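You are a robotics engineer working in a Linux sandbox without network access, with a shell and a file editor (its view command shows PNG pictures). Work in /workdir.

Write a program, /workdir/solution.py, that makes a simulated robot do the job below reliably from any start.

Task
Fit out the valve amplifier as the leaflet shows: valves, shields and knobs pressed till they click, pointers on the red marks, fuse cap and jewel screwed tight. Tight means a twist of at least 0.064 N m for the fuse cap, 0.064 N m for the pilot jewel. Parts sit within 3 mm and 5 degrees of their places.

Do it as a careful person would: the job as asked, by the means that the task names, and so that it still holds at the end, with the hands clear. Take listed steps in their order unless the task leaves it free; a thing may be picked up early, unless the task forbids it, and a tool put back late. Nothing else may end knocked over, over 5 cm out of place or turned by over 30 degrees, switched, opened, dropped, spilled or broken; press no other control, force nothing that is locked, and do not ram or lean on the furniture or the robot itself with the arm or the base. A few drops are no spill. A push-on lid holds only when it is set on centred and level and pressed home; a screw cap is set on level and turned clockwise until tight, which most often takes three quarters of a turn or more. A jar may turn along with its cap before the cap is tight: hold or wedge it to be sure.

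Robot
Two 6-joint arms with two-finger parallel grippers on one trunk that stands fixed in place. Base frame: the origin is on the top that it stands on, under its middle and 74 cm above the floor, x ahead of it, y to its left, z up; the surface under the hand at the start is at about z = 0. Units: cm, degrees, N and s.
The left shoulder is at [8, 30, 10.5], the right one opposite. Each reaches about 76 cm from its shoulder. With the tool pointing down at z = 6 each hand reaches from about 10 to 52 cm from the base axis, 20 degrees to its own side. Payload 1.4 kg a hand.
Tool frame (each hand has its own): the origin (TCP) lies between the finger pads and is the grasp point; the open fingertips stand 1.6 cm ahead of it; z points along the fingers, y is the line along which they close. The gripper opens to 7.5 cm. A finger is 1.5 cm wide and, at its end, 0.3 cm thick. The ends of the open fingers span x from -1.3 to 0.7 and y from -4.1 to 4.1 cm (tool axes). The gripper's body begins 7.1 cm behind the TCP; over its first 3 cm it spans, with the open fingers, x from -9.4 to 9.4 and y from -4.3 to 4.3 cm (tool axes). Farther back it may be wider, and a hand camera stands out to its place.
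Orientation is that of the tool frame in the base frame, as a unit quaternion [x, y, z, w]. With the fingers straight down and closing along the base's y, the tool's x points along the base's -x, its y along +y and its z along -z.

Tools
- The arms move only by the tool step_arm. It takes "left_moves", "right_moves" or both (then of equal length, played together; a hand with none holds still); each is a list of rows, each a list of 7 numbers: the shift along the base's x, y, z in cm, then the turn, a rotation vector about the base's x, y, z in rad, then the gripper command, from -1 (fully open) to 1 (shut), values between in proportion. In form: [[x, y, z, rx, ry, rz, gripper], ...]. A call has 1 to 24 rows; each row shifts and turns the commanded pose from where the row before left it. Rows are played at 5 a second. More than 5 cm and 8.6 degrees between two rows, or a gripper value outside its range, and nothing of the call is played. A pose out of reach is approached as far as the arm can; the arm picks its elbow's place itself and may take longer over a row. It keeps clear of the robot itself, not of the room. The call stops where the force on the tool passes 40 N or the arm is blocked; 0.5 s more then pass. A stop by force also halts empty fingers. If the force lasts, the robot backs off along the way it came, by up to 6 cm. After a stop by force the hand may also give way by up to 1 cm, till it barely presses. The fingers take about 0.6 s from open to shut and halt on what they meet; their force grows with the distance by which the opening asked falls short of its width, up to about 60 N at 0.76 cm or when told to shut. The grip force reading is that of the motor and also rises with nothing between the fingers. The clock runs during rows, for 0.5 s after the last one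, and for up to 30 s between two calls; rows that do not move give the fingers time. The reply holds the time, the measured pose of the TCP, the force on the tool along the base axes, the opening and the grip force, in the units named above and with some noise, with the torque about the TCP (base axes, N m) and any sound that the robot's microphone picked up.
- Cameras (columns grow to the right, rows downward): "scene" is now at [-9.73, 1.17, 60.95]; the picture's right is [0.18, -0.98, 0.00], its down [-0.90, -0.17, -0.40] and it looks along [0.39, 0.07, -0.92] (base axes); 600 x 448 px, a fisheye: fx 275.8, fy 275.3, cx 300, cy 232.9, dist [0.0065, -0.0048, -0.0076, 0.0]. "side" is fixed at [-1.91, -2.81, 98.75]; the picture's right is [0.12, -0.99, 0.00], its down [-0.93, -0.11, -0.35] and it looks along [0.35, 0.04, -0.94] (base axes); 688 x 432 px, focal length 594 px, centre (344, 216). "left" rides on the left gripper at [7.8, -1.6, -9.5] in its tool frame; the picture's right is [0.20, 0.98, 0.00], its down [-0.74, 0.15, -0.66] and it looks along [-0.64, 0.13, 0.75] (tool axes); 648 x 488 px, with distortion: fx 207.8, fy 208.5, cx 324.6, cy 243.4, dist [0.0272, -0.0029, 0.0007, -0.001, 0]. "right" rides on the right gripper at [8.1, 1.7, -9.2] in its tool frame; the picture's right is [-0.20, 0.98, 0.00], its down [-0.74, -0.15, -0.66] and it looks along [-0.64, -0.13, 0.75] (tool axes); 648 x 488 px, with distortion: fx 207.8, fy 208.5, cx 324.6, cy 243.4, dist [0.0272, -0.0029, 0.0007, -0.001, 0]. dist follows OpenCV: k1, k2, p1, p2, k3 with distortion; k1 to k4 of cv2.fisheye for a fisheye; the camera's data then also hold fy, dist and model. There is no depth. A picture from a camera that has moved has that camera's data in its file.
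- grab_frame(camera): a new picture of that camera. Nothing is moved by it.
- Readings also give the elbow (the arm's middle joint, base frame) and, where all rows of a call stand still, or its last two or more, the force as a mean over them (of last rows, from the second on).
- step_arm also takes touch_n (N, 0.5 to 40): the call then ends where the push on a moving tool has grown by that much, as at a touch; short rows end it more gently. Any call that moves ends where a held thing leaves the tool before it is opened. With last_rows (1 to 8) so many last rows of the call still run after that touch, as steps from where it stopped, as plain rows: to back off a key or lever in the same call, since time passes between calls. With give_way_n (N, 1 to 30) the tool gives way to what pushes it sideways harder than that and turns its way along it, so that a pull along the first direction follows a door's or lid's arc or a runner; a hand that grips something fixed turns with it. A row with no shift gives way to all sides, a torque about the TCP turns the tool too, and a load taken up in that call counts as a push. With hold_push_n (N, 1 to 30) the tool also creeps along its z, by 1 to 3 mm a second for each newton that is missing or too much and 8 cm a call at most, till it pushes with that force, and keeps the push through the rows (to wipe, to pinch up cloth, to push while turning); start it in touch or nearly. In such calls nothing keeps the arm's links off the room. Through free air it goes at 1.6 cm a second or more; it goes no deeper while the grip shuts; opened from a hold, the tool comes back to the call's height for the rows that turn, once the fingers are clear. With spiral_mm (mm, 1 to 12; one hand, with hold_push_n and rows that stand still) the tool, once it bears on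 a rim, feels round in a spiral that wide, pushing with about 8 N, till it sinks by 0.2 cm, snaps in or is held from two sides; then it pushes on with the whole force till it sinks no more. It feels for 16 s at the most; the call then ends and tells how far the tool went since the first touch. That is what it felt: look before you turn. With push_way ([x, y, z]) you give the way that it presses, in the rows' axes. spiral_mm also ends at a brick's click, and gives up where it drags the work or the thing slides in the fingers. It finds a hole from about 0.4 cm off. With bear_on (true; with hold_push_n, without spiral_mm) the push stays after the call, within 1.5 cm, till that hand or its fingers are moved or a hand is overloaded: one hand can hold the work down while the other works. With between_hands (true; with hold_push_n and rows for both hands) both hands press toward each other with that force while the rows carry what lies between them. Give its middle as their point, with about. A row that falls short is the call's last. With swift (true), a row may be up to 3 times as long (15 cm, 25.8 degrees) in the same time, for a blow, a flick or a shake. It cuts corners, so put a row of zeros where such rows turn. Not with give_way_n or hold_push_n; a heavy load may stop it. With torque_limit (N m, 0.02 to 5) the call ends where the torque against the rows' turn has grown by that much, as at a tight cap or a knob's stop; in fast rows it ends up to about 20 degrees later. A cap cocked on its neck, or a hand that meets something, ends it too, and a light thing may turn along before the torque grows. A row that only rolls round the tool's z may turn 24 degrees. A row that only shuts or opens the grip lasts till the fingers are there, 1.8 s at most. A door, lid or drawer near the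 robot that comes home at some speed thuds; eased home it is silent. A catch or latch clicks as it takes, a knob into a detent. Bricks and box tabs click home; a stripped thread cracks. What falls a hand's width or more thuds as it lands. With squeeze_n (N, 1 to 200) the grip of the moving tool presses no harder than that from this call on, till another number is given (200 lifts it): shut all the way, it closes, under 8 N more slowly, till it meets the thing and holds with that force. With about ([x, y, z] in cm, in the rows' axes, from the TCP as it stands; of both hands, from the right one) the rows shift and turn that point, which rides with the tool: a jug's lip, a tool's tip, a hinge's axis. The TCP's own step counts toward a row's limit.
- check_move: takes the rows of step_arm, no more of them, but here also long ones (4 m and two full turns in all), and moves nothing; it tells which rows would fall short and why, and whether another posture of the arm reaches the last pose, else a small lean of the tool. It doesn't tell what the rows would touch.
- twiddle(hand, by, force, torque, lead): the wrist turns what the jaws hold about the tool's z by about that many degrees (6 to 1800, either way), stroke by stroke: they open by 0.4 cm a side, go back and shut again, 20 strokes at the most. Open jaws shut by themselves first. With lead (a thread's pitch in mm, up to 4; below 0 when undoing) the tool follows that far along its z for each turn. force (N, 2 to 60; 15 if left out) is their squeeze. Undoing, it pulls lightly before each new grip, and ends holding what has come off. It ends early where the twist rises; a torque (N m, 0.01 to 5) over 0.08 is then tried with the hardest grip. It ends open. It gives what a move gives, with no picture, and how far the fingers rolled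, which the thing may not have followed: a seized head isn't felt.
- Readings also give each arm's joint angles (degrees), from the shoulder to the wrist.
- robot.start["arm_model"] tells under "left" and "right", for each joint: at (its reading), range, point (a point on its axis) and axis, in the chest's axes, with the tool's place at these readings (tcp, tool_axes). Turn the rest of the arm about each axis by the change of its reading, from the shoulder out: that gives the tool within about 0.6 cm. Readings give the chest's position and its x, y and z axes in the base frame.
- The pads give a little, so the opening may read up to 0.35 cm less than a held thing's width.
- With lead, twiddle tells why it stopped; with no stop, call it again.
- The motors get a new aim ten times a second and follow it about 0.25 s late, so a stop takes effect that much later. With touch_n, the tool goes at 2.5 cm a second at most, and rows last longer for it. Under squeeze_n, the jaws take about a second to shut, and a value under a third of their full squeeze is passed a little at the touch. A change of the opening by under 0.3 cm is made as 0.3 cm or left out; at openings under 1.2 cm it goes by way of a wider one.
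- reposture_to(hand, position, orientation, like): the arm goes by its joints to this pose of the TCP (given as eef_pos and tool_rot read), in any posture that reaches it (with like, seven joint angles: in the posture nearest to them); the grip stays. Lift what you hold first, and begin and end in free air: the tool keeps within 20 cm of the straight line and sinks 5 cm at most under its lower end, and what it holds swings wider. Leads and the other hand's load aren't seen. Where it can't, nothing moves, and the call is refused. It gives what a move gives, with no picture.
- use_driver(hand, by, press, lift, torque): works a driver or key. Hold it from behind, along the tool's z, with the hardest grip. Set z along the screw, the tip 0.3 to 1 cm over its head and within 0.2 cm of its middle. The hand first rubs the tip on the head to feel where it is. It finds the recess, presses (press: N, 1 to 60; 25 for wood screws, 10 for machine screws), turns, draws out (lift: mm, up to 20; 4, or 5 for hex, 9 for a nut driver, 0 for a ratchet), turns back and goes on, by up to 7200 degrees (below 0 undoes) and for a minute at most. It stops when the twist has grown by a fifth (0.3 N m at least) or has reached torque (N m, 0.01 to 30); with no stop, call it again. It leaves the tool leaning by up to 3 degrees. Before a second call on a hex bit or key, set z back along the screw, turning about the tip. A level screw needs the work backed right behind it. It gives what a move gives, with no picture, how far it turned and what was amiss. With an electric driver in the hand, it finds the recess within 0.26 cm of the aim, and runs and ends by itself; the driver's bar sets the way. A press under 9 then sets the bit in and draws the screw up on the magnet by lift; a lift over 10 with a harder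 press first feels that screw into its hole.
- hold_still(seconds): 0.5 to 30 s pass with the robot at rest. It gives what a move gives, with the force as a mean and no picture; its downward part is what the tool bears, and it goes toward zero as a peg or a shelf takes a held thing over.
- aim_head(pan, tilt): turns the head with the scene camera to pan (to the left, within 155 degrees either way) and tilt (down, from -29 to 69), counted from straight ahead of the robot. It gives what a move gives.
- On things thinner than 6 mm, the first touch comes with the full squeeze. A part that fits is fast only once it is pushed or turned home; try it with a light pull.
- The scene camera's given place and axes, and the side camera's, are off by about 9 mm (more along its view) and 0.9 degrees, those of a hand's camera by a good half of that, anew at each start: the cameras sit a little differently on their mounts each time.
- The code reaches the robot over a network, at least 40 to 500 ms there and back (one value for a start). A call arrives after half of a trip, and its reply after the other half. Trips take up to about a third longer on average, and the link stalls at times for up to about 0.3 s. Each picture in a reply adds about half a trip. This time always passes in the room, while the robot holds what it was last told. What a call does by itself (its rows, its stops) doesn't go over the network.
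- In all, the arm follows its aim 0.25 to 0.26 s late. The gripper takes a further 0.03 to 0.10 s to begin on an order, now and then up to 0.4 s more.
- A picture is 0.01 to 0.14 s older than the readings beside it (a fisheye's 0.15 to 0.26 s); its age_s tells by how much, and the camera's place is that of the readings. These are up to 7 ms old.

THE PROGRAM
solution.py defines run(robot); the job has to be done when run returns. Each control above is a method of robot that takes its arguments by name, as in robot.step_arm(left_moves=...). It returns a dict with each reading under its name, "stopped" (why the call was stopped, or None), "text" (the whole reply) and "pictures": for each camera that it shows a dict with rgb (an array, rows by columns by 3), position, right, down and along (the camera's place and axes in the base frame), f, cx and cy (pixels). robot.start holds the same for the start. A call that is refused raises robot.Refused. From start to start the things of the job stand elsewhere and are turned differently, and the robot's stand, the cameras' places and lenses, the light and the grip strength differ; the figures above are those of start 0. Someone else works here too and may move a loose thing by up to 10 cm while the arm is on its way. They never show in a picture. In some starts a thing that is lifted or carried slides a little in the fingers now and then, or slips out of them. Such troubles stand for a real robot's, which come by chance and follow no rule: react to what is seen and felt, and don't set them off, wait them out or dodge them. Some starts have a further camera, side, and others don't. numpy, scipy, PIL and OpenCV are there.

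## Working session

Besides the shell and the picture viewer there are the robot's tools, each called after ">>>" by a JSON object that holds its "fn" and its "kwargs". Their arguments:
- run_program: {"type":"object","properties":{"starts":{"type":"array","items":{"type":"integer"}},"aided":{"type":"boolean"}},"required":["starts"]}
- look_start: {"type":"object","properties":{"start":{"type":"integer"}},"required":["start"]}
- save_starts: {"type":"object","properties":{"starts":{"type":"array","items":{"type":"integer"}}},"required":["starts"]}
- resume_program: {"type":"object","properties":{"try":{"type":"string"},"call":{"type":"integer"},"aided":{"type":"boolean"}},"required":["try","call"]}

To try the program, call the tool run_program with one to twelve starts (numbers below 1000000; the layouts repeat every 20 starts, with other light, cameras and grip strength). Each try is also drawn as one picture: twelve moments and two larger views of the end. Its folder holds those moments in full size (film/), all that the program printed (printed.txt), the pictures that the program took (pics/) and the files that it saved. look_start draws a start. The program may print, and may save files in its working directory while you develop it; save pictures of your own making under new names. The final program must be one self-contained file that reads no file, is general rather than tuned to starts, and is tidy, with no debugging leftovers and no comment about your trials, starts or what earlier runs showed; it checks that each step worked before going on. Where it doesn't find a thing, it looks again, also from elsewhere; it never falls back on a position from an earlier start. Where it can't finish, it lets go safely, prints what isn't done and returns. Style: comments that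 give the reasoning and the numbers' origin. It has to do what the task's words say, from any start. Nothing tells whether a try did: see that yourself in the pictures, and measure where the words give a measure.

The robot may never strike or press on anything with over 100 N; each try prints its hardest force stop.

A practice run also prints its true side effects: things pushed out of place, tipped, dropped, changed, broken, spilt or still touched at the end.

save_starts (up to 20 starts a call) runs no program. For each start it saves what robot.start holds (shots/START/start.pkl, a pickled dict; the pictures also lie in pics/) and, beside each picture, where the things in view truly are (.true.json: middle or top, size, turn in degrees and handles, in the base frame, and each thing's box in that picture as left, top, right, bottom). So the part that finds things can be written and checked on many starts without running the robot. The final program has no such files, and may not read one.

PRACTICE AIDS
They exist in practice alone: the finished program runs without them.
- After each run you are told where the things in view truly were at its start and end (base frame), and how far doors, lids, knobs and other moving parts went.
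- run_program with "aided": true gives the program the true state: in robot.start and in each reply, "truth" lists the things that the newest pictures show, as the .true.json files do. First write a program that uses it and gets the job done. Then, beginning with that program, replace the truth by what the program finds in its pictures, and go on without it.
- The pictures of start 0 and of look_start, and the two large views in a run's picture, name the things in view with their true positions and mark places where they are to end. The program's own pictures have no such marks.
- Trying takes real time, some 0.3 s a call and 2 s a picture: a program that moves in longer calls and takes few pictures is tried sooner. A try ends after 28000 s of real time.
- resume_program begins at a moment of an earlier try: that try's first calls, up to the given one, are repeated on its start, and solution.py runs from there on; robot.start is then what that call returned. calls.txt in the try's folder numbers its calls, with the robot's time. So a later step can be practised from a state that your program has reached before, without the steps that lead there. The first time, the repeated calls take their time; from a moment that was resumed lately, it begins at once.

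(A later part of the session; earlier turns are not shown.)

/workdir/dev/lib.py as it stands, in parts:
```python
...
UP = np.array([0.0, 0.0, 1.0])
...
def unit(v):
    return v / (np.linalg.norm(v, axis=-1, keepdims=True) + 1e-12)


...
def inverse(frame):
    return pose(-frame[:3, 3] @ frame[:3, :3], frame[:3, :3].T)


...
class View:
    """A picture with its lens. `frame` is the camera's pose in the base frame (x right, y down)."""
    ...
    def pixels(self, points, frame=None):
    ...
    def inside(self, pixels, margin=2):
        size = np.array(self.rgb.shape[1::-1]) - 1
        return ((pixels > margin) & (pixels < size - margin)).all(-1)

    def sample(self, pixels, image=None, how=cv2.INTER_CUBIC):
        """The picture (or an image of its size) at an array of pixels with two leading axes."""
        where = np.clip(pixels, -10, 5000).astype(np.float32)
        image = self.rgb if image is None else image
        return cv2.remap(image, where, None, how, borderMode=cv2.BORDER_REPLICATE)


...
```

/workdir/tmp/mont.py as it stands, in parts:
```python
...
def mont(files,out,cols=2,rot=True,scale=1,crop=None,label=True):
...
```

```bash
cd /workdir && cat dev/p4_motion.py; cat dev/s4.py; cat dev/build.py
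```

```text
# ---------------------------------------------------------------------------------------------
# Moving a hand
# ---------------------------------------------------------------------------------------------

WIDE_OPEN = 7.5
STIFFNESS = np.array([80, 80, 80, 10, 10, 10.0])  # N m/rad: force reading against joint lag
WIGGLE = np.array([0.7, -1, 1, 1, 1, 1])          # signs chosen so that the joints' shifts cancel


def hand_points(width):
    """Points on the fingers, the palm and the camera in the tool frame, about 0.8 cm apart or more.

    The fingers are blades with a straight edge toward the camera and a flare away from it.
    """
    points = []
    for z in (1.6, 0.8, 0, -1, -2, -3, -4.3, -5.3, -7):
        flare = np.interp(-z, [-1.6, 0, 2, 5.3], [-0.6, -2.1, -4.2, -9.4])
        thick = np.interp(-z, [-1.6, 0, 7], [0.3, 0.45, 2.0])
        for x in np.linspace(0.75, flare, 3 + int(-flare / 1.3)):
            points += [[x, side * (width / 2 + out), z] for side in (-1, 1) for out in (0, thick)]
    points += [[x, y, z] for x in (-9.4, -6, -3, 0, 3.5) for y in (-5, -2.5, 0, 2.5, 5) for z in (-7.1, -11)]
    points += [[x, y, z] for x, z in ((7.8, -8.3), (6, -10), (10, -10.5)) for y in (-3.2, 0, 3.2)]
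    return np.array(points)


class Obstacles:
    """What a hand must keep clear of: blocks fixed to the chassis, and upright posts by name."""

    # (middle x, middle y, half length, half width, top): the body, the two transformers, and the
    # leaflet with the shelves behind.
    BLOCKS = np.array([[0, 0, 8.5, 16, 0], [5.3, 12, 3.1, 2.9, 5.2], [5.3, -12, 3.1, 2.9, 5.2],
                       [26, 0, 10, 60, 8]])

    def __init__(self, calibration):
        self.calibration = calibration
        self.posts = {}  # name: (x, y, radius, top) in the base frame

    def gap(self, points, skip=()):
        """The least distance from the points to anything; below 0 where one is inside."""
        def least(aside, above):
            return (np.hypot(np.maximum(aside, 0), np.maximum(above, 0))
                    + np.minimum(np.maximum(aside, above), 0)).min(initial=np.inf)

        local = carry(inverse(self.calibration.chassis()), points)[:, None]
        aside = (np.abs(local[..., :2] - self.BLOCKS[:, :2]) - self.BLOCKS[:, 2:4]).max(-1)
        gap = least(aside, local[..., 2] - self.BLOCKS[:, 4])
        posts = np.array([post for name, post in self.posts.items() if name not in skip]).reshape(-1, 4)
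        aside = np.linalg.norm(points[:, None, :2] - posts[:, :2], axis=-1) - posts[:, 2]
        return min(gap, least(aside, points[:, None, 2] - posts[:, 3]))


class Hand:
    """One arm. Goals are true poses of the tool; `command` and `read` are as the motors count."""

    def __init__(self, robot, side, calibration, obstacles):
        self.robot, self.side, self.calibration, self.obstacles = robot, side, calibration, obstacles
        self.arm = calibration.arms[side]
        self.other = None
        self.opening = WIDE_OPEN
        self.load = np.zeros((0, 3))  # points on the held part, in the tool frame
        self.heard = ""
        self.note(robot.start)
        self.command = self.read

    def note(self, reply):
        side = self.side
        self.reply = reply
        self.read = pose(reply[side + "_eef_pos"], Rotation.from_quat(reply[side + "_tool_rot"]).as_matrix())
        coarse = np.array(reply[side + "_joint angles"])[Arm.JOINTS]
        fine = self.arm.solve(self.read, coarse)
        self.joints = coarse if fine is None else fine
        self.force = np.array(reply[side + "_contact_force"])
        self.width = reply[side + "_gripper_width"]
        self.heard += reply["text"].lower()

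    def true(self):
        return self.calibration.tool(self.side, self.read, self.joints)

    def joints_for(self, goal, near=None):
        """The joint readings at which the tool truly is at the goal, or None."""
        read, joints = goal, self.joints if near is None else near
        for _ in range(3):
            joints = self.arm.solve(read, joints)
            if joints is None:
                return None
            read = read @ inverse(self.calibration.tool(self.side, read, joints)) @ goal
        return self.arm.solve(read, joints)

    def look(self):
        picture = self.robot.grab_frame(camera=self.side)["pictures"][self.side]
        return self.calibration.place(View(picture), self.side, self.joints)

    def play(self, poses, **options):
        """Commands the poses one a row. True if all were played as asked."""
        grip = float(np.clip(1 - 2 * self.opening / WIDE_OPEN, -1, 1))
        rows, before = [], self.command
        for after in poses:
            step = step_between(before, after)
            count = int(max(np.linalg.norm(step[:3]) / 4.5, np.linalg.norm(step[3:]) / 0.14)) + 1
            rows += [[*map(float, step / count), grip]] * count
            before = after
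        for first in range(0, len(rows), 24):
            self.note(self.robot.step_arm(**{self.side + "_moves": rows[first:first + 24]}, **options))
            if self.reply["stopped"] or "out of reach" in self.reply["text"]:
                self.command = self.read  # the robot then counts on from where the tool is
                return False
        self.command = before
        return True

    def play_joints(self, path, **options):
        low, high = self.arm.low + 0.3, self.arm.high - 0.3
        return self.play([self.arm.forward(np.clip(joints, low, high)) for joints in path], **options)

    def grip(self, opening, squeeze=None):
        self.opening = opening
        self.play([self.command] * 3, **({} if squeeze is None else {"squeeze_n": squeeze}))

    def need_joints(self, goal):
        joints = self.joints_for(goal)
        if self.arm.room(joints) < 0:
            raise Failed(f"the {self.side} arm can't reach {goal[:3, 3].round(1)}")
        return joints

    def slide(self, goal, pace=0.6):
        """A straight move at `pace` cm a row."""
        end = self.arm.forward(self.need_joints(goal))
        start, step = self.command, step_between(self.command, end)
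        count = int(max(np.linalg.norm(step[:3]), 20 * np.linalg.norm(step[3:])) / pace) + 1
        return self.play([nudged(start, step * k / count) for k in range(1, count + 1)] + [end])

    def settle(self, goal, within=0.04, swing=1.0):
        """Comes to rest at the goal in free air.

        Friction holds each joint up to about 0.6 degrees (3 mm at the tool) off its command. A
        wiggle that fades through that band leaves it in the middle.
        """
        wanted = self.need_joints(goal)
        for _ in range(3):
            self.play_joints([wanted + WIGGLE * swing * (1 - k / 14) * (-1) ** (k // 2) for k in range(15)])
            self.command = self.read  # whatever is left is a standing offset, such as the load's sag
            miss = step_between(self.read, self.arm.forward(wanted))
            if np.linalg.norm(miss[:3]) < within and np.linalg.norm(miss[3:]) < 0.005:
                return

    def points(self, joints=None, width=None):
        """Points on the hand and its load in the base frame, at the present or the given joints."""
        joints = self.joints if joints is None else joints
        tool = self.calibration.tool(self.side, self.arm.forward(joints), joints)
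        width = max(self.width, self.opening) if width is None else width
        return carry(tool, np.vstack([hand_points(width), self.load]))

    def outline(self, joints):
        """Balls (x, y, z, radius) round the forearm, the wrist and the hand, against the other arm."""
        tool, points, _ = self.arm.chain(joints)
        balls = [[*p, 4.5] for p in np.linspace(points[2], points[3], 5)] + [[*points[4], 5], [*points[5], 5]]
        hand = ((0, 0, -8.5, 6.5), (-6, 0, -7.5, 5.5), (8, 0, -10, 3.5), (-1.5, 0, -3, 5), (0, 0, 0, 4))
        return np.array(balls + [[*carry(tool, ball[:3]), ball[3]] for ball in hand])

    def apart(self, joints, others=None):
        """The gap to the other arm."""
        mine, theirs = self.outline(joints), self.other.outline(self.other.joints if others is None else others)
        return (np.linalg.norm(mine[:, None, :3] - theirs[:, :3], axis=-1) - mine[:, 3:] - theirs[:, 3]).min()

    def clearance(self, joints, skip=(), width=None):
        points = self.points(joints, width)
        return min(self.obstacles.gap(points, skip), points[:, 2].min() - MAT_Z)

    def path_through(self, stations):
        """Rows of joint angles through the stations, about 1.8 cm or 6 degrees apart."""
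        path = []
        for first, second in zip(stations, stations[1:]):
            step = step_between(self.arm.forward(first), self.arm.forward(second))
            count = int(max(np.linalg.norm(step[:3]) / 1.8, np.abs(second - first).max() / 6)) + 1
            path += list(np.linspace(first, second, count + 1)[1:]) + [second]
        return path

    def lifted(self, joints, height, back):
        """Joints for the tool higher up and nearer; it leans forward as far as the wrist needs."""
        tool = self.arm.forward(joints)
        outward = unit((tool[:3, 3] - self.arm.foot) * [1, 1, 0])
        for lean in np.radians([0, 8, 16, 24, 32, 45]):
            step = np.r_[UP * height - outward * back, np.cross(outward, UP) * lean]
            found = self.arm.solve(nudged(tool, step), joints)
            if self.arm.room(found) > 1.5:
                return found
        return None

    def travel(self, goal, skip=()):
        """Goes to the goal by the lowest arch that keeps 1.5 cm clear, or as much as its ends do."""
        start, end = self.joints, self.need_joints(goal)
        ends = [(self.arm.forward(joints)[:3, 3], self.clearance(joints, skip)) for joints in (start, end)]
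        apart = min(2.0, self.apart(start), self.apart(end))

        def shortfall(joints):
            place = self.arm.forward(joints)[:3, 3]
            wanted = min([1.5] + [0.8 * gap + 0.1 * np.linalg.norm(place - at) for at, gap in ends])
            return max(wanted - self.clearance(joints, skip), apart - self.apart(joints) - 0.5)

        best, best_path = np.inf, None
        lowest = min(at[2] for at, _ in ends)
        for over, back in itertools.product((None, 2, 4, 6, 9, 12, 16, 20), (0, 4, 9)):
            stations = [start, end]
            if over is not None:
                stations[1:1] = [self.lifted(joints, max(lowest + over - at[2], 1), back)
                                 for joints, (at, _) in zip((start, end), ends)]
            if any(joints is None for joints in stations) or over is None and back:
                continue
            path, worst = self.path_through(stations), 0
            for joints in path:
                worst = max(worst, shortfall(joints))
                if worst >= best:
                    break
            if worst < best:
                best, best_path = worst, path
            if best <= 0:
                break
        if best > 0.8:
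            raise Failed(f"the {self.side} arm has no clear way to {goal[:3, 3].round(1)}")
        if not self.play_joints(best_path):
            raise Failed(f"the {self.side} arm was stopped on its way: {self.reply['stopped']}")

    def loaded(self, goal, tip, newtons):
        """The command that keeps the tool at the goal while the point `tip` is pressed down.

        The wrist is eight times softer than the arm, so a command straight below would fold it
        and push sideways; each joint is led by just the torque that it has to bear.
        """
        joints = self.need_joints(goal)
        torques = self.arm.jacobian(joints, tip)[:3].T @ (-UP * newtons) / 100
        return joints + np.degrees(torques / STIFFNESS)




import pickle
np.set_printoptions(precision=2,suppress=True,linewidth=200)
OUT=open('out.txt','w');LOG=[]
def P(*a): print(*a,file=OUT,flush=True)
SEATS={'rect':(4.8,5.8,1.2),'pow1':(4.8,0,1.2),'pow2':(4.8,-5.8,1.2)}
JOBS=[('rect','left',(2,24.5,-4.82),7.8,1.65,5.0,(4.8,5.8,1.2)),('pow1','left',(8.5,24.5,-4.82),9.2,1.65,5.2,(4.8,0,1.2)),('pow2','left',(8.5,31,-4.82),9.2,1.65,5.2,(4.8,-5.8,1.2))]
JOBS+=[(f'pre{k}','right',(9,-23.5-5*k,-5.4),5.3,1.05,3.7,(-.4,5.8-5.8*k,.8)) for k in range(3)]
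JOBS+=[(f'sh{k}','right',(1.5,-21.5-6.2*k,-5.4),5.8,1.5,4.4,(-.4,5.8-5.8*k,5.1)) for k in range(3)]
def setup(robot):
    st=robot.start
    arms={h:Arm(st,h) for h in('left','right')}
    seats={h:inverse(pose(st[h+'_eef_pos'],Rotation.from_quat(st[h+'_tool_rot']).as_matrix()))@View(st['pictures'][h]).given for h in arms}
    C=Calibration(arms,seats);t=st['truth'][0];C.set_chassis(*t['centre'][:2],t['yaw']+90,.5)
    O=Obstacles(C);H={h:Hand(robot,h,C,O) for h in arms};H['left'].other=H['right'];H['right'].other=H['left']
    for n,h,p,l,r,g,s in JOBS: q=carry(C.chassis(),p);O.posts[n]=(q[0],q[1],r,q[2]+l)
    for h,s in(('left',1),('right',-1)):
        V=[]
        for p,t,a in (([-2,9,8.5],8,0),([-2,4,8],10,-60),([-2,4,8],10,35),([-5,2,7],28,-25),([-1,2,6],15,-20)):
            H[h].travel(C.chassis()@pose([p[0],s*p[1],p[2]],pointing(t,s*a)));V.append(H[h].look())
        P(h,[v.marks for v in V],C.learn_fingertips(h,V))
        H[h].travel(C.chassis()@pose([-6,s*22,8.5],pointing(15,0)))
    return C,O,H
def choose(hand,O,point,tilt,width,skip,drop,ref=None):
    best=(-9,None);rad=np.degrees(np.arctan2(*(point-hand.arm.foot)[1::-1]))
    for a in range(-60,61,10):
        G=pose(point,pointing(tilt,rad+a));qs=[hand.joints_for(raised(G,d)) for d in drop];room=min(hand.arm.room(q) for q in qs)
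        if room<3: continue
        sc=min(1.2,min(O.gap(carry(raised(G,d),hand_points(width)),skip) for d in drop))+min(room,15)/30-abs(a)/150
        if sc>best[0]: best=(sc,G)
    return best
def shot(hand,tag,**k):
    r=hand.robot.grab_frame(camera=hand.side);v=hand.calibration.place(View(r['pictures'][hand.side]),hand.side,hand.joints)
    LOG.append(dict(tag=tag,h=hand.side,pic=r['pictures'][hand.side],frame=v.frame,chassis=v.chassis,marks=v.marks,tool=hand.true(),other=hand.other.true(),w=hand.width,truth=r.get('truth'),**k));return r.get('truth')
def extra(h): return [l for l in h.reply['text'].splitlines() if not l.startswith(('left_','right_','clock','chest','head','left joints','right joints'))]
def run(robot):
  try:
    C,O,H=setup(robot)
    for n,h,p,l,r,g,s in JOBS:
        hand=H[h];obs=hand.other;sg=1 if h=='left' else -1;w=2*r+1.6
        obs.travel(C.chassis()@pose([-6,-sg*22,8.5],pointing(15,0)))
        foot=carry(C.chassis(),p);rim=carry(C.chassis(),s);deep=1.2 if n[:2]!='sh' else 5.1
        opts=[(choose(hand,O,foot+UP*g,t,w,[n],(0,3)),choose(hand,O,rim+UP*g,t,w,[n,n.replace('sh','pre')],(-deep,1.5)),t) for t in range(10,50,5)]
        a,b,t=max(opts,key=lambda o:min(o[0][0],o[1][0])-o[2]/80);P('==',n,'tilt',t,a[0],b[0])
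        hand.grip(w);hand.travel(raised(a[1],3),[n]);shot(hand,n+' pre',foot=foot);foot=carry(C.chassis(),p);G=pose(foot+UP*g,a[1][:3,:3])
        hand.slide(G);hand.settle(G);shot(hand,n+' at',foot=foot);P('at',step_between(G,hand.true()))
        hand.grip(0,30);P('width',hand.width,extra(hand));shot(hand,n+' shut',foot=foot)
        held=inverse(hand.true())@pose(foot);held[1,3]=0;P('held',held[:3,3])
        hand.slide(raised(G,3));O.posts.pop(n)
        hand.load=carry(held,[[r*np.cos(k),r*np.sin(k),z] for k in range(6) for z in(0,l/2,l)])
        def goal(z):
            rim=carry(C.chassis(),s);Rz=b[1][:3,:3];up=Rz@held[:3,2];Rz=turn(np.cross(up,UP))@Rz
            return pose(rim+UP*z-Rz@held[:3,3],Rz)
        hand.travel(goal(1.5));shot(hand,n+' over',held=held)
        try: obs.travel(C.chassis()@pose([s[0]-8,s[1]-sg*17,8],pointing(20,sg*35)))
        except Failed as e: P(e)
        hand.settle(goal(.5));shot(hand,n+' hover0',held=held);hand.settle(goal(.5));shot(hand,n+' hover',held=held);tr=shot(obs,n+' obs',held=held)
        def tip(): return carry(inverse(C.chassis()),(hand.true()@held)[:3,3])-s
        P('hover tip',tip(),'apart',hand.apart(hand.joints))
        hand.heard='';hand.slide(goal(-deep-.3),.3);P('down',tip(),hand.force,extra(hand));shot(obs,n+' obs down',held=held)
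        f0=0
        for f in (4,8,12,16,20,24,28,32):
            if 'click' in hand.heard: break
            G=goal(tip()[2]);hand.play_joints([hand.loaded(G,(G@held)[:3,3],x) for x in np.linspace(f0,f,4)[1:]]);f0=f
            P(f,tip(),np.degrees(step_between(G,hand.true())[3:]),hand.force,hand.width,extra(hand))
            if hand.reply['stopped']: break
        G=goal(tip()[2]);hand.play_joints([hand.loaded(G,(G@held)[:3,3],x) for x in np.linspace(f0,0,5)[1:]])
        hand.grip(w);hand.load=np.zeros((0,3));shot(obs,n+' obs in');shot(hand,n+' in');hand.slide(raised(G,3));O.posts[n]=(rim[0],rim[1],r,rim[2]-deep+l)
        P('end',extra(hand))
  finally: pickle.dump(LOG,open('log.pkl','wb'))
import sys,textwrap,glob
src=''.join(open(f).read() for f in sorted(glob.glob('/workdir/dev/p[0-9]_*.py')))
src=src.replace('@PRINT@','\n'.join(textwrap.wrap(open('/workdir/tmp/print.txt').read(),96)))
open('/workdir/dev/lib.py','w').write(src)
extra=''.join(open(f).read() for f in sys.argv[1:])
open('/workdir/solution.py','w').write((src+extra).rstrip()+'\n')
```

View /workdir/start0/pics/000_scene.png

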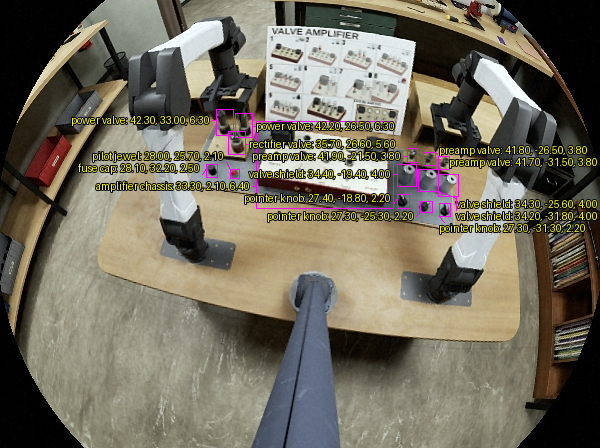

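View /workdir/start0/pics/000_side.png

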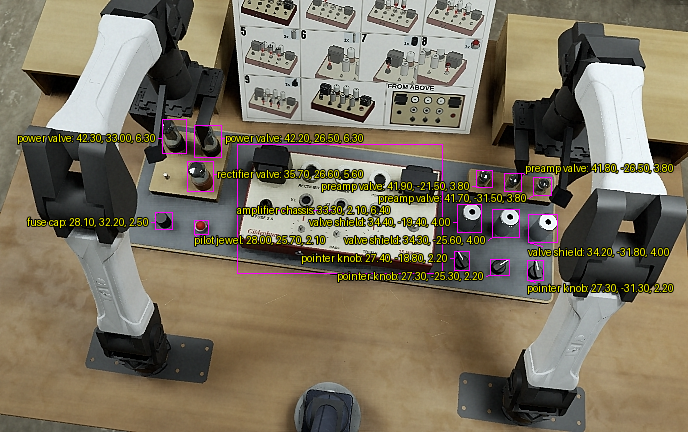

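```bash
cd /workdir && cat tmp/mont.py tmp/v.py; ls runs/007_start6 | head -20; tail -30 runs/007_start6/calls.txt | cut -c1-260; cat runs/007_start6/out.txt | head -60 | cut -c1-220; ls shots/0 shots/0/pics; ls shots/*/pics | grep side | grep png | wc -l
```

```text
import cv2,numpy as np,sys
def mont(files,out,cols=2,rot=True,scale=1,crop=None,label=True):
    ims=[]
    for f in files:
        a=cv2.imread(f) if isinstance(f,str) else f
        if crop: a=a[crop[1]:crop[3],crop[0]:crop[2]]
        if rot: a=a[::-1,::-1].copy()
        if scale!=1: a=cv2.resize(a,None,fx=scale,fy=scale,interpolation=cv2.INTER_CUBIC if scale>1 else cv2.INTER_AREA)
        if label and isinstance(f,str): cv2.putText(a,f.split('/')[-1][:-4],(4,14),0,0.5,(0,255,0),1)
        ims.append(a)
    H=max(i.shape[0] for i in ims);W=max(i.shape[1] for i in ims)
    ims=[cv2.copyMakeBorder(i,0,H-i.shape[0],0,W-i.shape[1],0) for i in ims]
    while len(ims)%cols: ims.append(ims[0]*0)
    cv2.imwrite(out,np.vstack([np.hstack(ims[i:i+cols]) for i in range(0,len(ims),cols)]))
import sys,pickle;sys.path.insert(0,'dev');sys.path.insert(0,'tmp')
from lib import *
from mont import mont
L=pickle.load(open('runs/007_start6/log.pkl','rb'))
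print([(l['tag'],l['marks']) for l in L if 'hover' in l['tag'][-5:] or l['tag'].endswith('obs') or l['tag'].endswith('pre')])
ims=[]
for tag in ('rect hover','rect obs','pow2 hover','pow2 obs','pre1 hover','pre1 obs','sh0 hover','sh0 obs'):
    l=[x for x in L if x['tag']==tag][0];v=View(l['pic']);v.frame=l['frame']
    T=(l['tool'] if 'hover' in tag else l['other'])@l['held'];u=v.pixels(T[:3,3]+UP*1.5)
    s=110 if 'hover' in tag else 70
    a=cv2.getRectSubPix(l['pic']['rgb'],(2*s,2*s),tuple(u))[::-1,::-1,::-1]
    ims.append(cv2.resize(a,(330,330),interpolation=cv2.INTER_CUBIC))
mont(ims,'tmp/b.png',4,rot=False)
calls.txt
film
film.png
log.pkl
out.txt
pics
printed.txt
solution.py
291 599.8 s grab_frame
292 605.1 s step_arm
293 605.2 s grab_frame
294 606.8 s step_arm
295 608.1 s step_arm
296 609.4 s step_arm
297 610.9 s step_arm
298 612.1 s step_arm
299 613.4 s step_arm
300 614.7 s step_arm
301 616.0 s step_arm
302 618.2 s step_arm
303 619.7 s step_arm
304 619.9 s grab_frame
305 620.2 s grab_frame
306 622.3 s step_arm
307 624.4 s step_arm
308 627.2 s step_arm
309 633.1 s step_arm
310 636.7 s step_arm
311 636.9 s grab_frame
312 639.1 s step_arm
313 642.7 s step_arm
314 646.4 s step_arm
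315 650.0 s step_arm
316 650.2 s grab_frame
317 652.2 s step_arm
318 652.4 s grab_frame
319 654.5 s step_arm
320 656.5 s step_arm
left [48, 48, 44, 48, 49] True
right [44, 43, 41, 48, 49] True
== rect tilt 15 1.5962750551378577 1.5
at [-0.07  0.08 -0.11 -0.    0.    0.  ]
width 3.2 []
held [1.19 0.   4.76]
hover tip [-0.15  0.1   0.43] apart 4.087129614723095
down [-0.06  0.04 -0.22] [ 3.  -1.2  7.6] []
4 [-0.06  0.09 -0.2 ] [ 0.02 -0.23  0.11] [-3.   1.8  2.5] 3.2 []
8 [-0.1   0.06 -0.24] [ 0.24 -0.11  0.01] [-2.5  3.   4.7] 3.2 []
12 [-0.09  0.13 -0.55] [0.43 0.19 0.14] [-1.2 -0.9  9.9] 3.2 []
16 [-0.08  0.16 -0.72] [0.5  0.27 0.04] [-0.1 -1.1 14.9] 3.2 []
20 [-0.12  0.11 -0.82] [0.63 0.06 0.08] [ 1.7 -0.5 18.9] 3.2 []
24 [-0.13  0.27 -1.25] [ 0.99  0.36 -0.04] [-1.4  0.1 20.4] 3.2 ['heard: snap']
28 [-0.29  0.37 -1.65] [1.23 0.76 0.08] [-0.8 -0.6 25.1] 3.2 []
32 [-0.25  0.42 -1.89] [ 1.14  0.39 -0.03] [-0.6  1.  30. ] 3.2 []
end []
== pow1 tilt 25 1.7 1.5666666666666667
at [ 0.18 -0.02  0.09 -0.   -0.01  0.  ]
width 3.2 []
held [2.43 0.   4.72]
hover tip [ 0.05 -0.05  0.72] apart 4.534293883794554
down [-0.04  0.06 -0.21] [ 2.4 -1.   7.3] []
4 [-0.09  0.01 -0.23] [-0.25 -0.51 -0.15] [0.  0.3 2.7] 3.17 []
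8 [-0.05  0.16 -0.28] [ 0.07 -0.15 -0.03] [-2.9  2.1  5.3] 3.17 []
12 [-0.08  0.19 -0.62] [0.59 0.08 0.04] [-2.9  2.   8.5] 3.17 []
16 [-0.15  0.16 -0.74] [ 0.54 -0.05 -0.09] [ 0.8 -0.3 15.3] 3.17 []
20 [-0.19  0.3  -0.91] [ 0.65 -0.09 -0.01] [ 1.  -1.3 19.6] 3.17 []
24 [-0.36  0.5  -1.46] [1.19 0.4  0.01] [-1.3  0.4 20.7] 3.17 ['heard: snap']
28 [-0.39  0.62 -1.99] [1.47 0.65 0.05] [ 0.7 -2.2 24.9] 3.2 []
32 [-0.42  0.58 -2.09] [ 1.31  0.3  -0.21] [-1.6  0.3 30.1] 3.2 []
end []
== pow2 tilt 25 1.7 1.2556213718677676
at [ 0.22 -0.03  0.17  0.   -0.01 -0.  ]
width 3.2 []
held [2.5  0.   4.76]
hover tip [-0.05  0.01  0.22] apart 3.76324194475594
down [-0.01 -0.05 -0.19] [ 2.7 -2.2  6.7] []
4 [ 0.01  0.03 -0.16] [ 0.02  0.01 -0.05] [ 0.5 -0.6  3.5] 3.2 []
8 [-0.03  0.05 -0.33] [0.26 0.14 0.01] [-2.6  3.8  3.6] 3.2 []
12 [-0.07  0.08 -0.61] [ 0.5   0.23 -0.09] [-1.4  0.9  8. ] 3.2 []
16 [-0.09  0.15 -0.77] [ 0.6   0.   -0.03] [-2.7  2.6 12.3] 3.2 []
20 [-0.1   0.3  -0.95] [0.75 0.05 0.13] [-1.6  1.4 17.5] 3.2 []
24 [-0.23  0.59 -1.55] [1.44 0.52 0.03] [ 1.2 -1.1 21.2] 3.2 ['heard: snap']
28 [-0.33  0.62 -2.09] [1.72 0.72 0.  ] [-1.2  2.  25. ] 3.2 []
32 [-0.29  0.66 -2.19] [1.53 0.3  0.09] [ 2.1 -1.7 32. ] 3.2 []
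end []
== pre0 tilt 35 1.2345969181281076 1.3747785871089069
at [ 0.05  0.03  0.11  0.   -0.01  0.  ]
width 2.0 []
held [2.25 0.   3.07]
hover tip [-0.02 -0.03  0.38] apart 4.810404941003844
down [ 0.18 -0.05  0.  ] [0.1 2.2 6.6] []
4 [0.04 0.01 0.09] [ 0.16 -0.28  0.02] [2.4 1.  3. ] 2.0 []
8 [-0.02  0.02 -0.11] [-0.2   0.03 -0.08] [1.9 1.1 7.2] 2.0 []
12 [-0.09 -0.06 -0.32] [-0.25  0.25  0.03] [0.8 1.4 9.8] 2.0 []
16 [-0.17 -0.14 -0.6 ] [-0.28  0.62  0.02] [ 0.4  2.8 15.5] 2.0 []
20 [-0.34 -0.18 -1.08] [-0.58  0.83  0.16] [ 1.2  2.8 17.8] 2.0 ['heard: snap']
24 [-0.49 -0.28 -1.32] [-0.62  1.05  0.27] [ 1.3  3.6 23. ] 2.0 []
28 [-0.57 -0.29 -1.83] [-0.92  1.27  0.41] [-0.2  0.5 25.7] 2.0 []
shots/0:
pics
start.pkl

shots/0/pics:
000_left.json
000_left.png
000_left.true.json
000_right.json
000_right.png
000_right.true.json
000_scene.json
000_scene.png
000_scene.true.json
000_side.json
000_side.png
000_side.true.json
20
```

```bash
cd /workdir && for d in runs/006_*; do ls -l --time-style=full-iso $d | awk '{print $7,$9}' | tr '\n' ' '; echo; tail -1 $d/calls.txt; done; ls -l --time-style=full-iso runs/007_start6/pics | awk '{print $7,$9}' | grep png | sed -n '1~8p'; nproc; python3 -c "import torch" ; python3 -c "import sklearn; print(sklearn.__version__)"; python3 -c "import numba"; python3 -c "import cv2,numpy,scipy;print(cv2.__version__,numpy.__version__,scipy.__version__)"; cat shots/0/pics/000_left.true.json | head -50
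```

```text
  00:00:00.000000000 calls.txt 13:34:52.695677980 film 00:00:00.000000000 film.png 13:34:47.003677740 log.pkl 13:34:46.938554553 pics 13:33:32.315627159 printed.txt 13:33:32.012211902 solution.py 
64 88.3 s grab_frame
  00:00:00.000000000 calls.txt 13:35:11.503678774 film 00:00:00.000000000 film.png 13:35:04.943678497 log.pkl 13:35:04.916567422 pics 13:33:32.519674599 printed.txt 13:33:32.227711786 solution.py 
64 118.8 s grab_frame
  00:00:00.000000000 calls.txt 13:35:00.107678293 film 00:00:00.000000000 film.png 13:34:54.367678051 log.pkl 13:34:54.335458194 pics 13:33:32.165776952 printed.txt 13:33:31.743002259 solution.py 
64 96.0 s grab_frame
00:00:00.000000000 000_left.png
00:00:00.000000000 012_left.png
00:00:00.000000000 042_left.png
00:00:00.000000000 084_left.png
00:00:00.000000000 125_right.png
00:00:00.000000000 158_right.png
00:00:00.000000000 198_right.png
00:00:00.000000000 233_right.png
00:00:00.000000000 270_right.png
00:00:00.000000000 306_left.png
00:00:00.000000000 335_left.png
2
4.12.0 2.3.5 1.16.1
{"time_s": 0.0, "things": [{"name": "amplifier chassis", "centre": [33.3, 2.1, 6.4], "size": [32.0, 17.0, 10.6], "yaw": -91.0, "tilt": 0, "foot_top_z": [1.1, 11.7], "box": [-10, -9, 202, 228]}, {"name": "mains fuse", "centre": [35.8, 33.1, 2.7], "size": [0.6, 0.6, 3.2], "yaw": -91.0, "tilt": 0, "foot_top_z": [1.1, 4.3], "box": [364, 148, 375, 163]}, {"name": "rectifier valve", "centre": [35.7, 26.6, 5.6], "size": [3.3, 3.3, 7.8], "yaw": -91.0, "tilt": 0, "foot_top_z": [1.7, 9.5], "box": [256, 115, 312, 187]}, {"name": "power valve", "centre": [42.3, 33.0, 6.3], "size": [3.3, 3.3, 9.2], "yaw": -91.0, "tilt": 0, "foot_top_z": [1.7, 10.9], "box": [334, 203, 371, 280]}, {"name": "power valve", "centre": [42.2, 26.5, 6.3], "size": [3.3, 3.3, 9.2], "yaw":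 -91.0, "tilt": 0, "foot_top_z": [1.7, 10.9], "box": [259, 193, 304, 271]}, {"name": "preamp valve", "centre": [41.9, -21.5, 3.8], "size": [2.1, 2.1, 5.3], "yaw": -91.0, "tilt": 0, "foot_top_z": [1.1, 6.4]}, {"name": "preamp valve", "centre": [41.8, -26.5, 3.8], "size": [2.1, 2.1, 5.3], "yaw": -91.0, "tilt": 0, "foot_top_z": [1.1, 6.4]}, {"name": "preamp valve", "centre": [41.7, -31.5, 3.8], "size": [2.1, 2.1, 5.3], "yaw": -91.0, "tilt": 0, "foot_top_z": [1.1, 6.4]}, {"name": "valve shield", "centre": [34.4, -19.4, 4.0], "size": [3.0, 3.0, 5.8], "yaw": -91.0, "tilt": 0, "foot_top_z": [1.1, 7.0]}, {"name": "valve shield", "centre": [34.3, -25.6, 4.0], "size": [3.0, 3.0, 5.8], "yaw": -91.0, "tilt": 0, "foot_top_z": [1.1, 7.0]}, {"name": "valve shield", "centre": [34.2, -31.8, 4.0], "size": [3.0, 3.0, 5.8], "yaw": -91.0, "tilt": 0, "foot_top_z": [1.1, 7.0]}, {"name": "fuse cap", "centre": [28.1, 32.2, 2.5], "size": [2.1, 2.1, 2.7], "yaw": -91.0, "tilt": 0, "foot_top_z": [1.1, 3.8], "box": [368, -2, 414, 45]}, {"name": "pilot jewel", "centre": [28.0, 25.7, 2.1], "size": [2.1, 2.1, 1.9], "yaw": -91.0, "tilt": 0, "foot_top_z": [1.1, 3.0], "box": [268, -1, 304, 22]}, {"name": "pointer knob", "centre": [27.4, -18.8, 2.2], "size": [2.3, 3.1, 2.2], "yaw": -56.0, "tilt": 0, "foot_top_z": [1.1, 3.3]}, {"name": "pointer knob", "centre": [27.3, -25.3, 2.2], "size": [2.3, 3.1, 2.2], "yaw": -141.0, "tilt": 0, "foot_top_z": [1.1, 3.3]}, {"name": "pointer knob", "centre": [27.3, -31.3, 2.2], "size": [2.3, 3.1, 2.2], "yaw": -76.0, "tilt": 0, "foot_top_z": [1.1, 3.3]}]}Traceback (most recent call last):
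  File "<string>", line 1, in <module>
    import torch
ModuleNotFoundError: No module named 'torch'
Traceback (most recent call last):
  File "<string>", line 1, in <module>
    import sklearn; print(sklearn.__version__)
    ^^^^^^^^^^^^^^
ModuleNotFoundError: No module named 'sklearn'
Traceback (most recent call last):
  File "<string>", line 1, in <module>
    import numba
ModuleNotFoundError: No module named 'numba'
```

```bash
cd /workdir && cat > tmp/v2.py <<'E'
import sys,pickle;sys.path.insert(0,'dev');sys.path.insert(0,'tmp')
from lib import *
from mont import mont
L=pickle.load(open('runs/007_start6/log.pkl','rb'))
ims=[]
for tag in ('rect pre','rect shut','pow1 pre','pow1 hover','pre0 pre','pre0 hover','sh0 pre','sh0 hover'):
    l=[x for x in L if x['tag']==tag][0]
    ims.append(l['pic']['rgb'][::-1,::-1,::-1][60:420,100:560].copy())
mont(ims,'tmp/b.png',4,rot=False)
E
python3 tmp/v2.py
```

```text
(no output)
```

View /workdir/tmp/b.png

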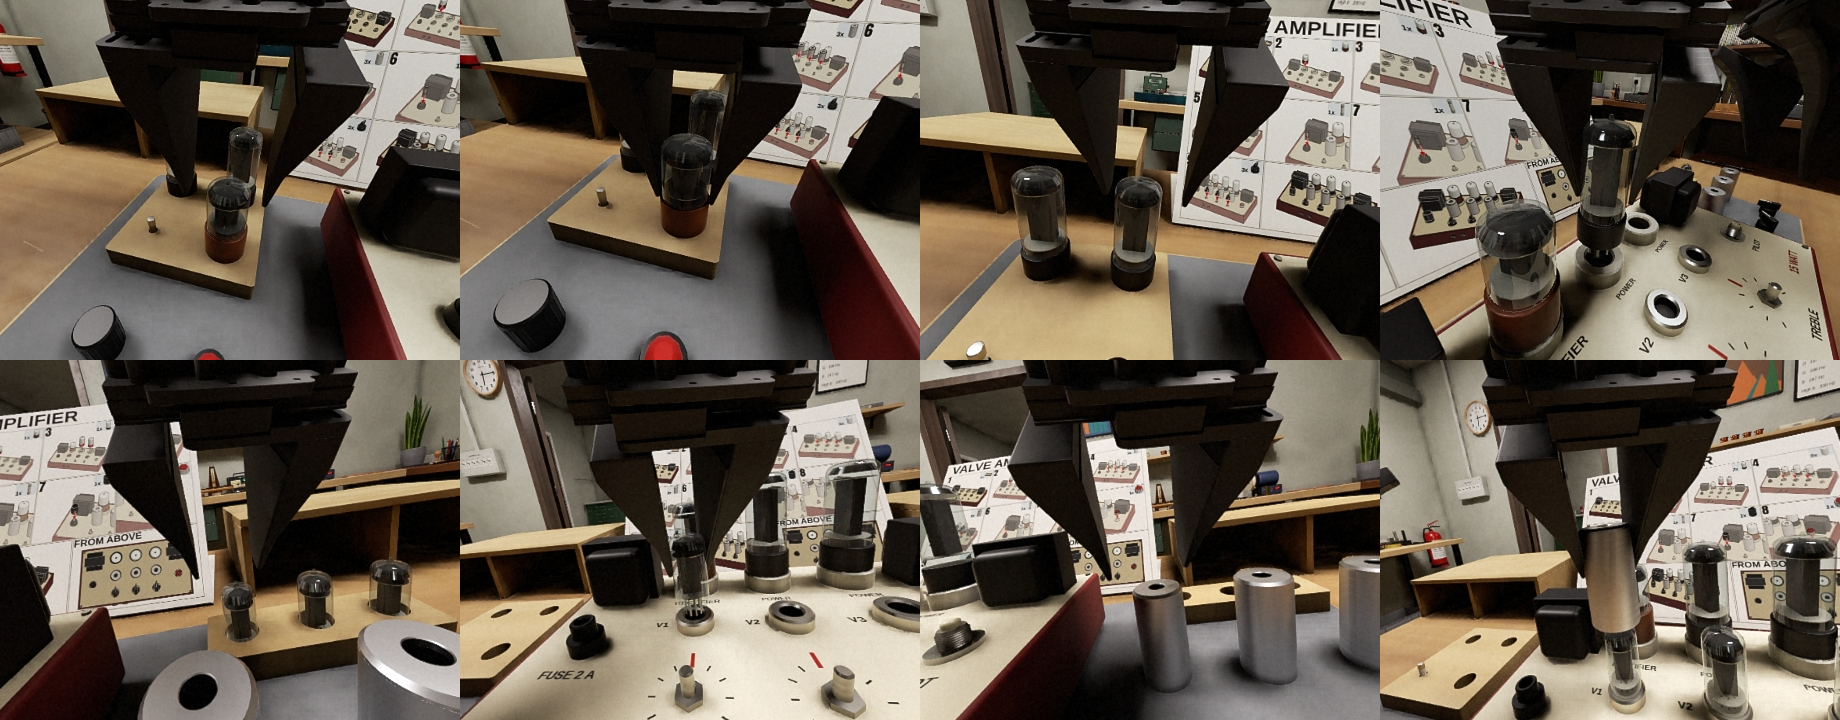

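```bash
cd /workdir && cat > tmp/v3.py <<'E'
import sys,pickle;sys.path.insert(0,'dev');sys.path.insert(0,'tmp')
from lib import *
from mont import mont
L=pickle.load(open('runs/007_start6/log.pkl','rb'))
def ortho(l,c,half=2.0,zr=(-.5,3.5),pp=70):
    v=View(l['pic']);v.frame=inverse(l['chassis'])@l['frame']
    d=unit((np.array(c)-v.frame[:3,3])*[1,1,0]);s=np.cross(d,UP)
    us=np.arange(-half,half,1/pp);zs=np.arange(zr[1],zr[0],-1/pp)
    P=np.array(c)+us[None,:,None]*s+zs[:,None,None]*UP
    a=v.sample(v.pixels(P));a=np.clip(255*(np.clip(a,0,255)/255)**.6,0,255).astype(np.uint8)[...,::-1].copy()
    for z in np.arange(0,zr[1],.5): cv2.line(a,(0,int((zr[1]-z)*pp)),(14 if z%1 else 28,int((zr[1]-z)*pp)),(0,255,0),1)
    for u in np.arange(-half,half,.5): cv2.line(a,(int((u+half)*pp),0),(int((u+half)*pp),10),(0,255,0),1)
    e=np.degrees(np.arctan2(v.frame[2,3]-1,np.linalg.norm((np.array(c)-v.frame[:3,3])[:2])))
    cv2.putText(a,f"{l['tag']} el{e:.0f}",(30,25),0,.5,(0,255,0),1)
    return a
ims=[]
for c in ((-2.2,-12.2,0),(-2.2,12.2,0),(-5.3,0,0)):
    C=[]
    for l in L:
        if l['marks']<10: continue
        v=View(l['pic']);v.frame=inverse(l['chassis'])@l['frame'];u=v.pixels(np.array(c)+UP)
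        if v.inside(u,15): C.append((np.linalg.norm(v.frame[:3,3]-c),l))
    C.sort(key=lambda x:x[0])
    ims+=[ortho(l,c) for _,l in C[:12:2]]
mont(ims,'tmp/b.png',6,rot=False)
E
python3 tmp/v3.py
```

```text
(no output)
```

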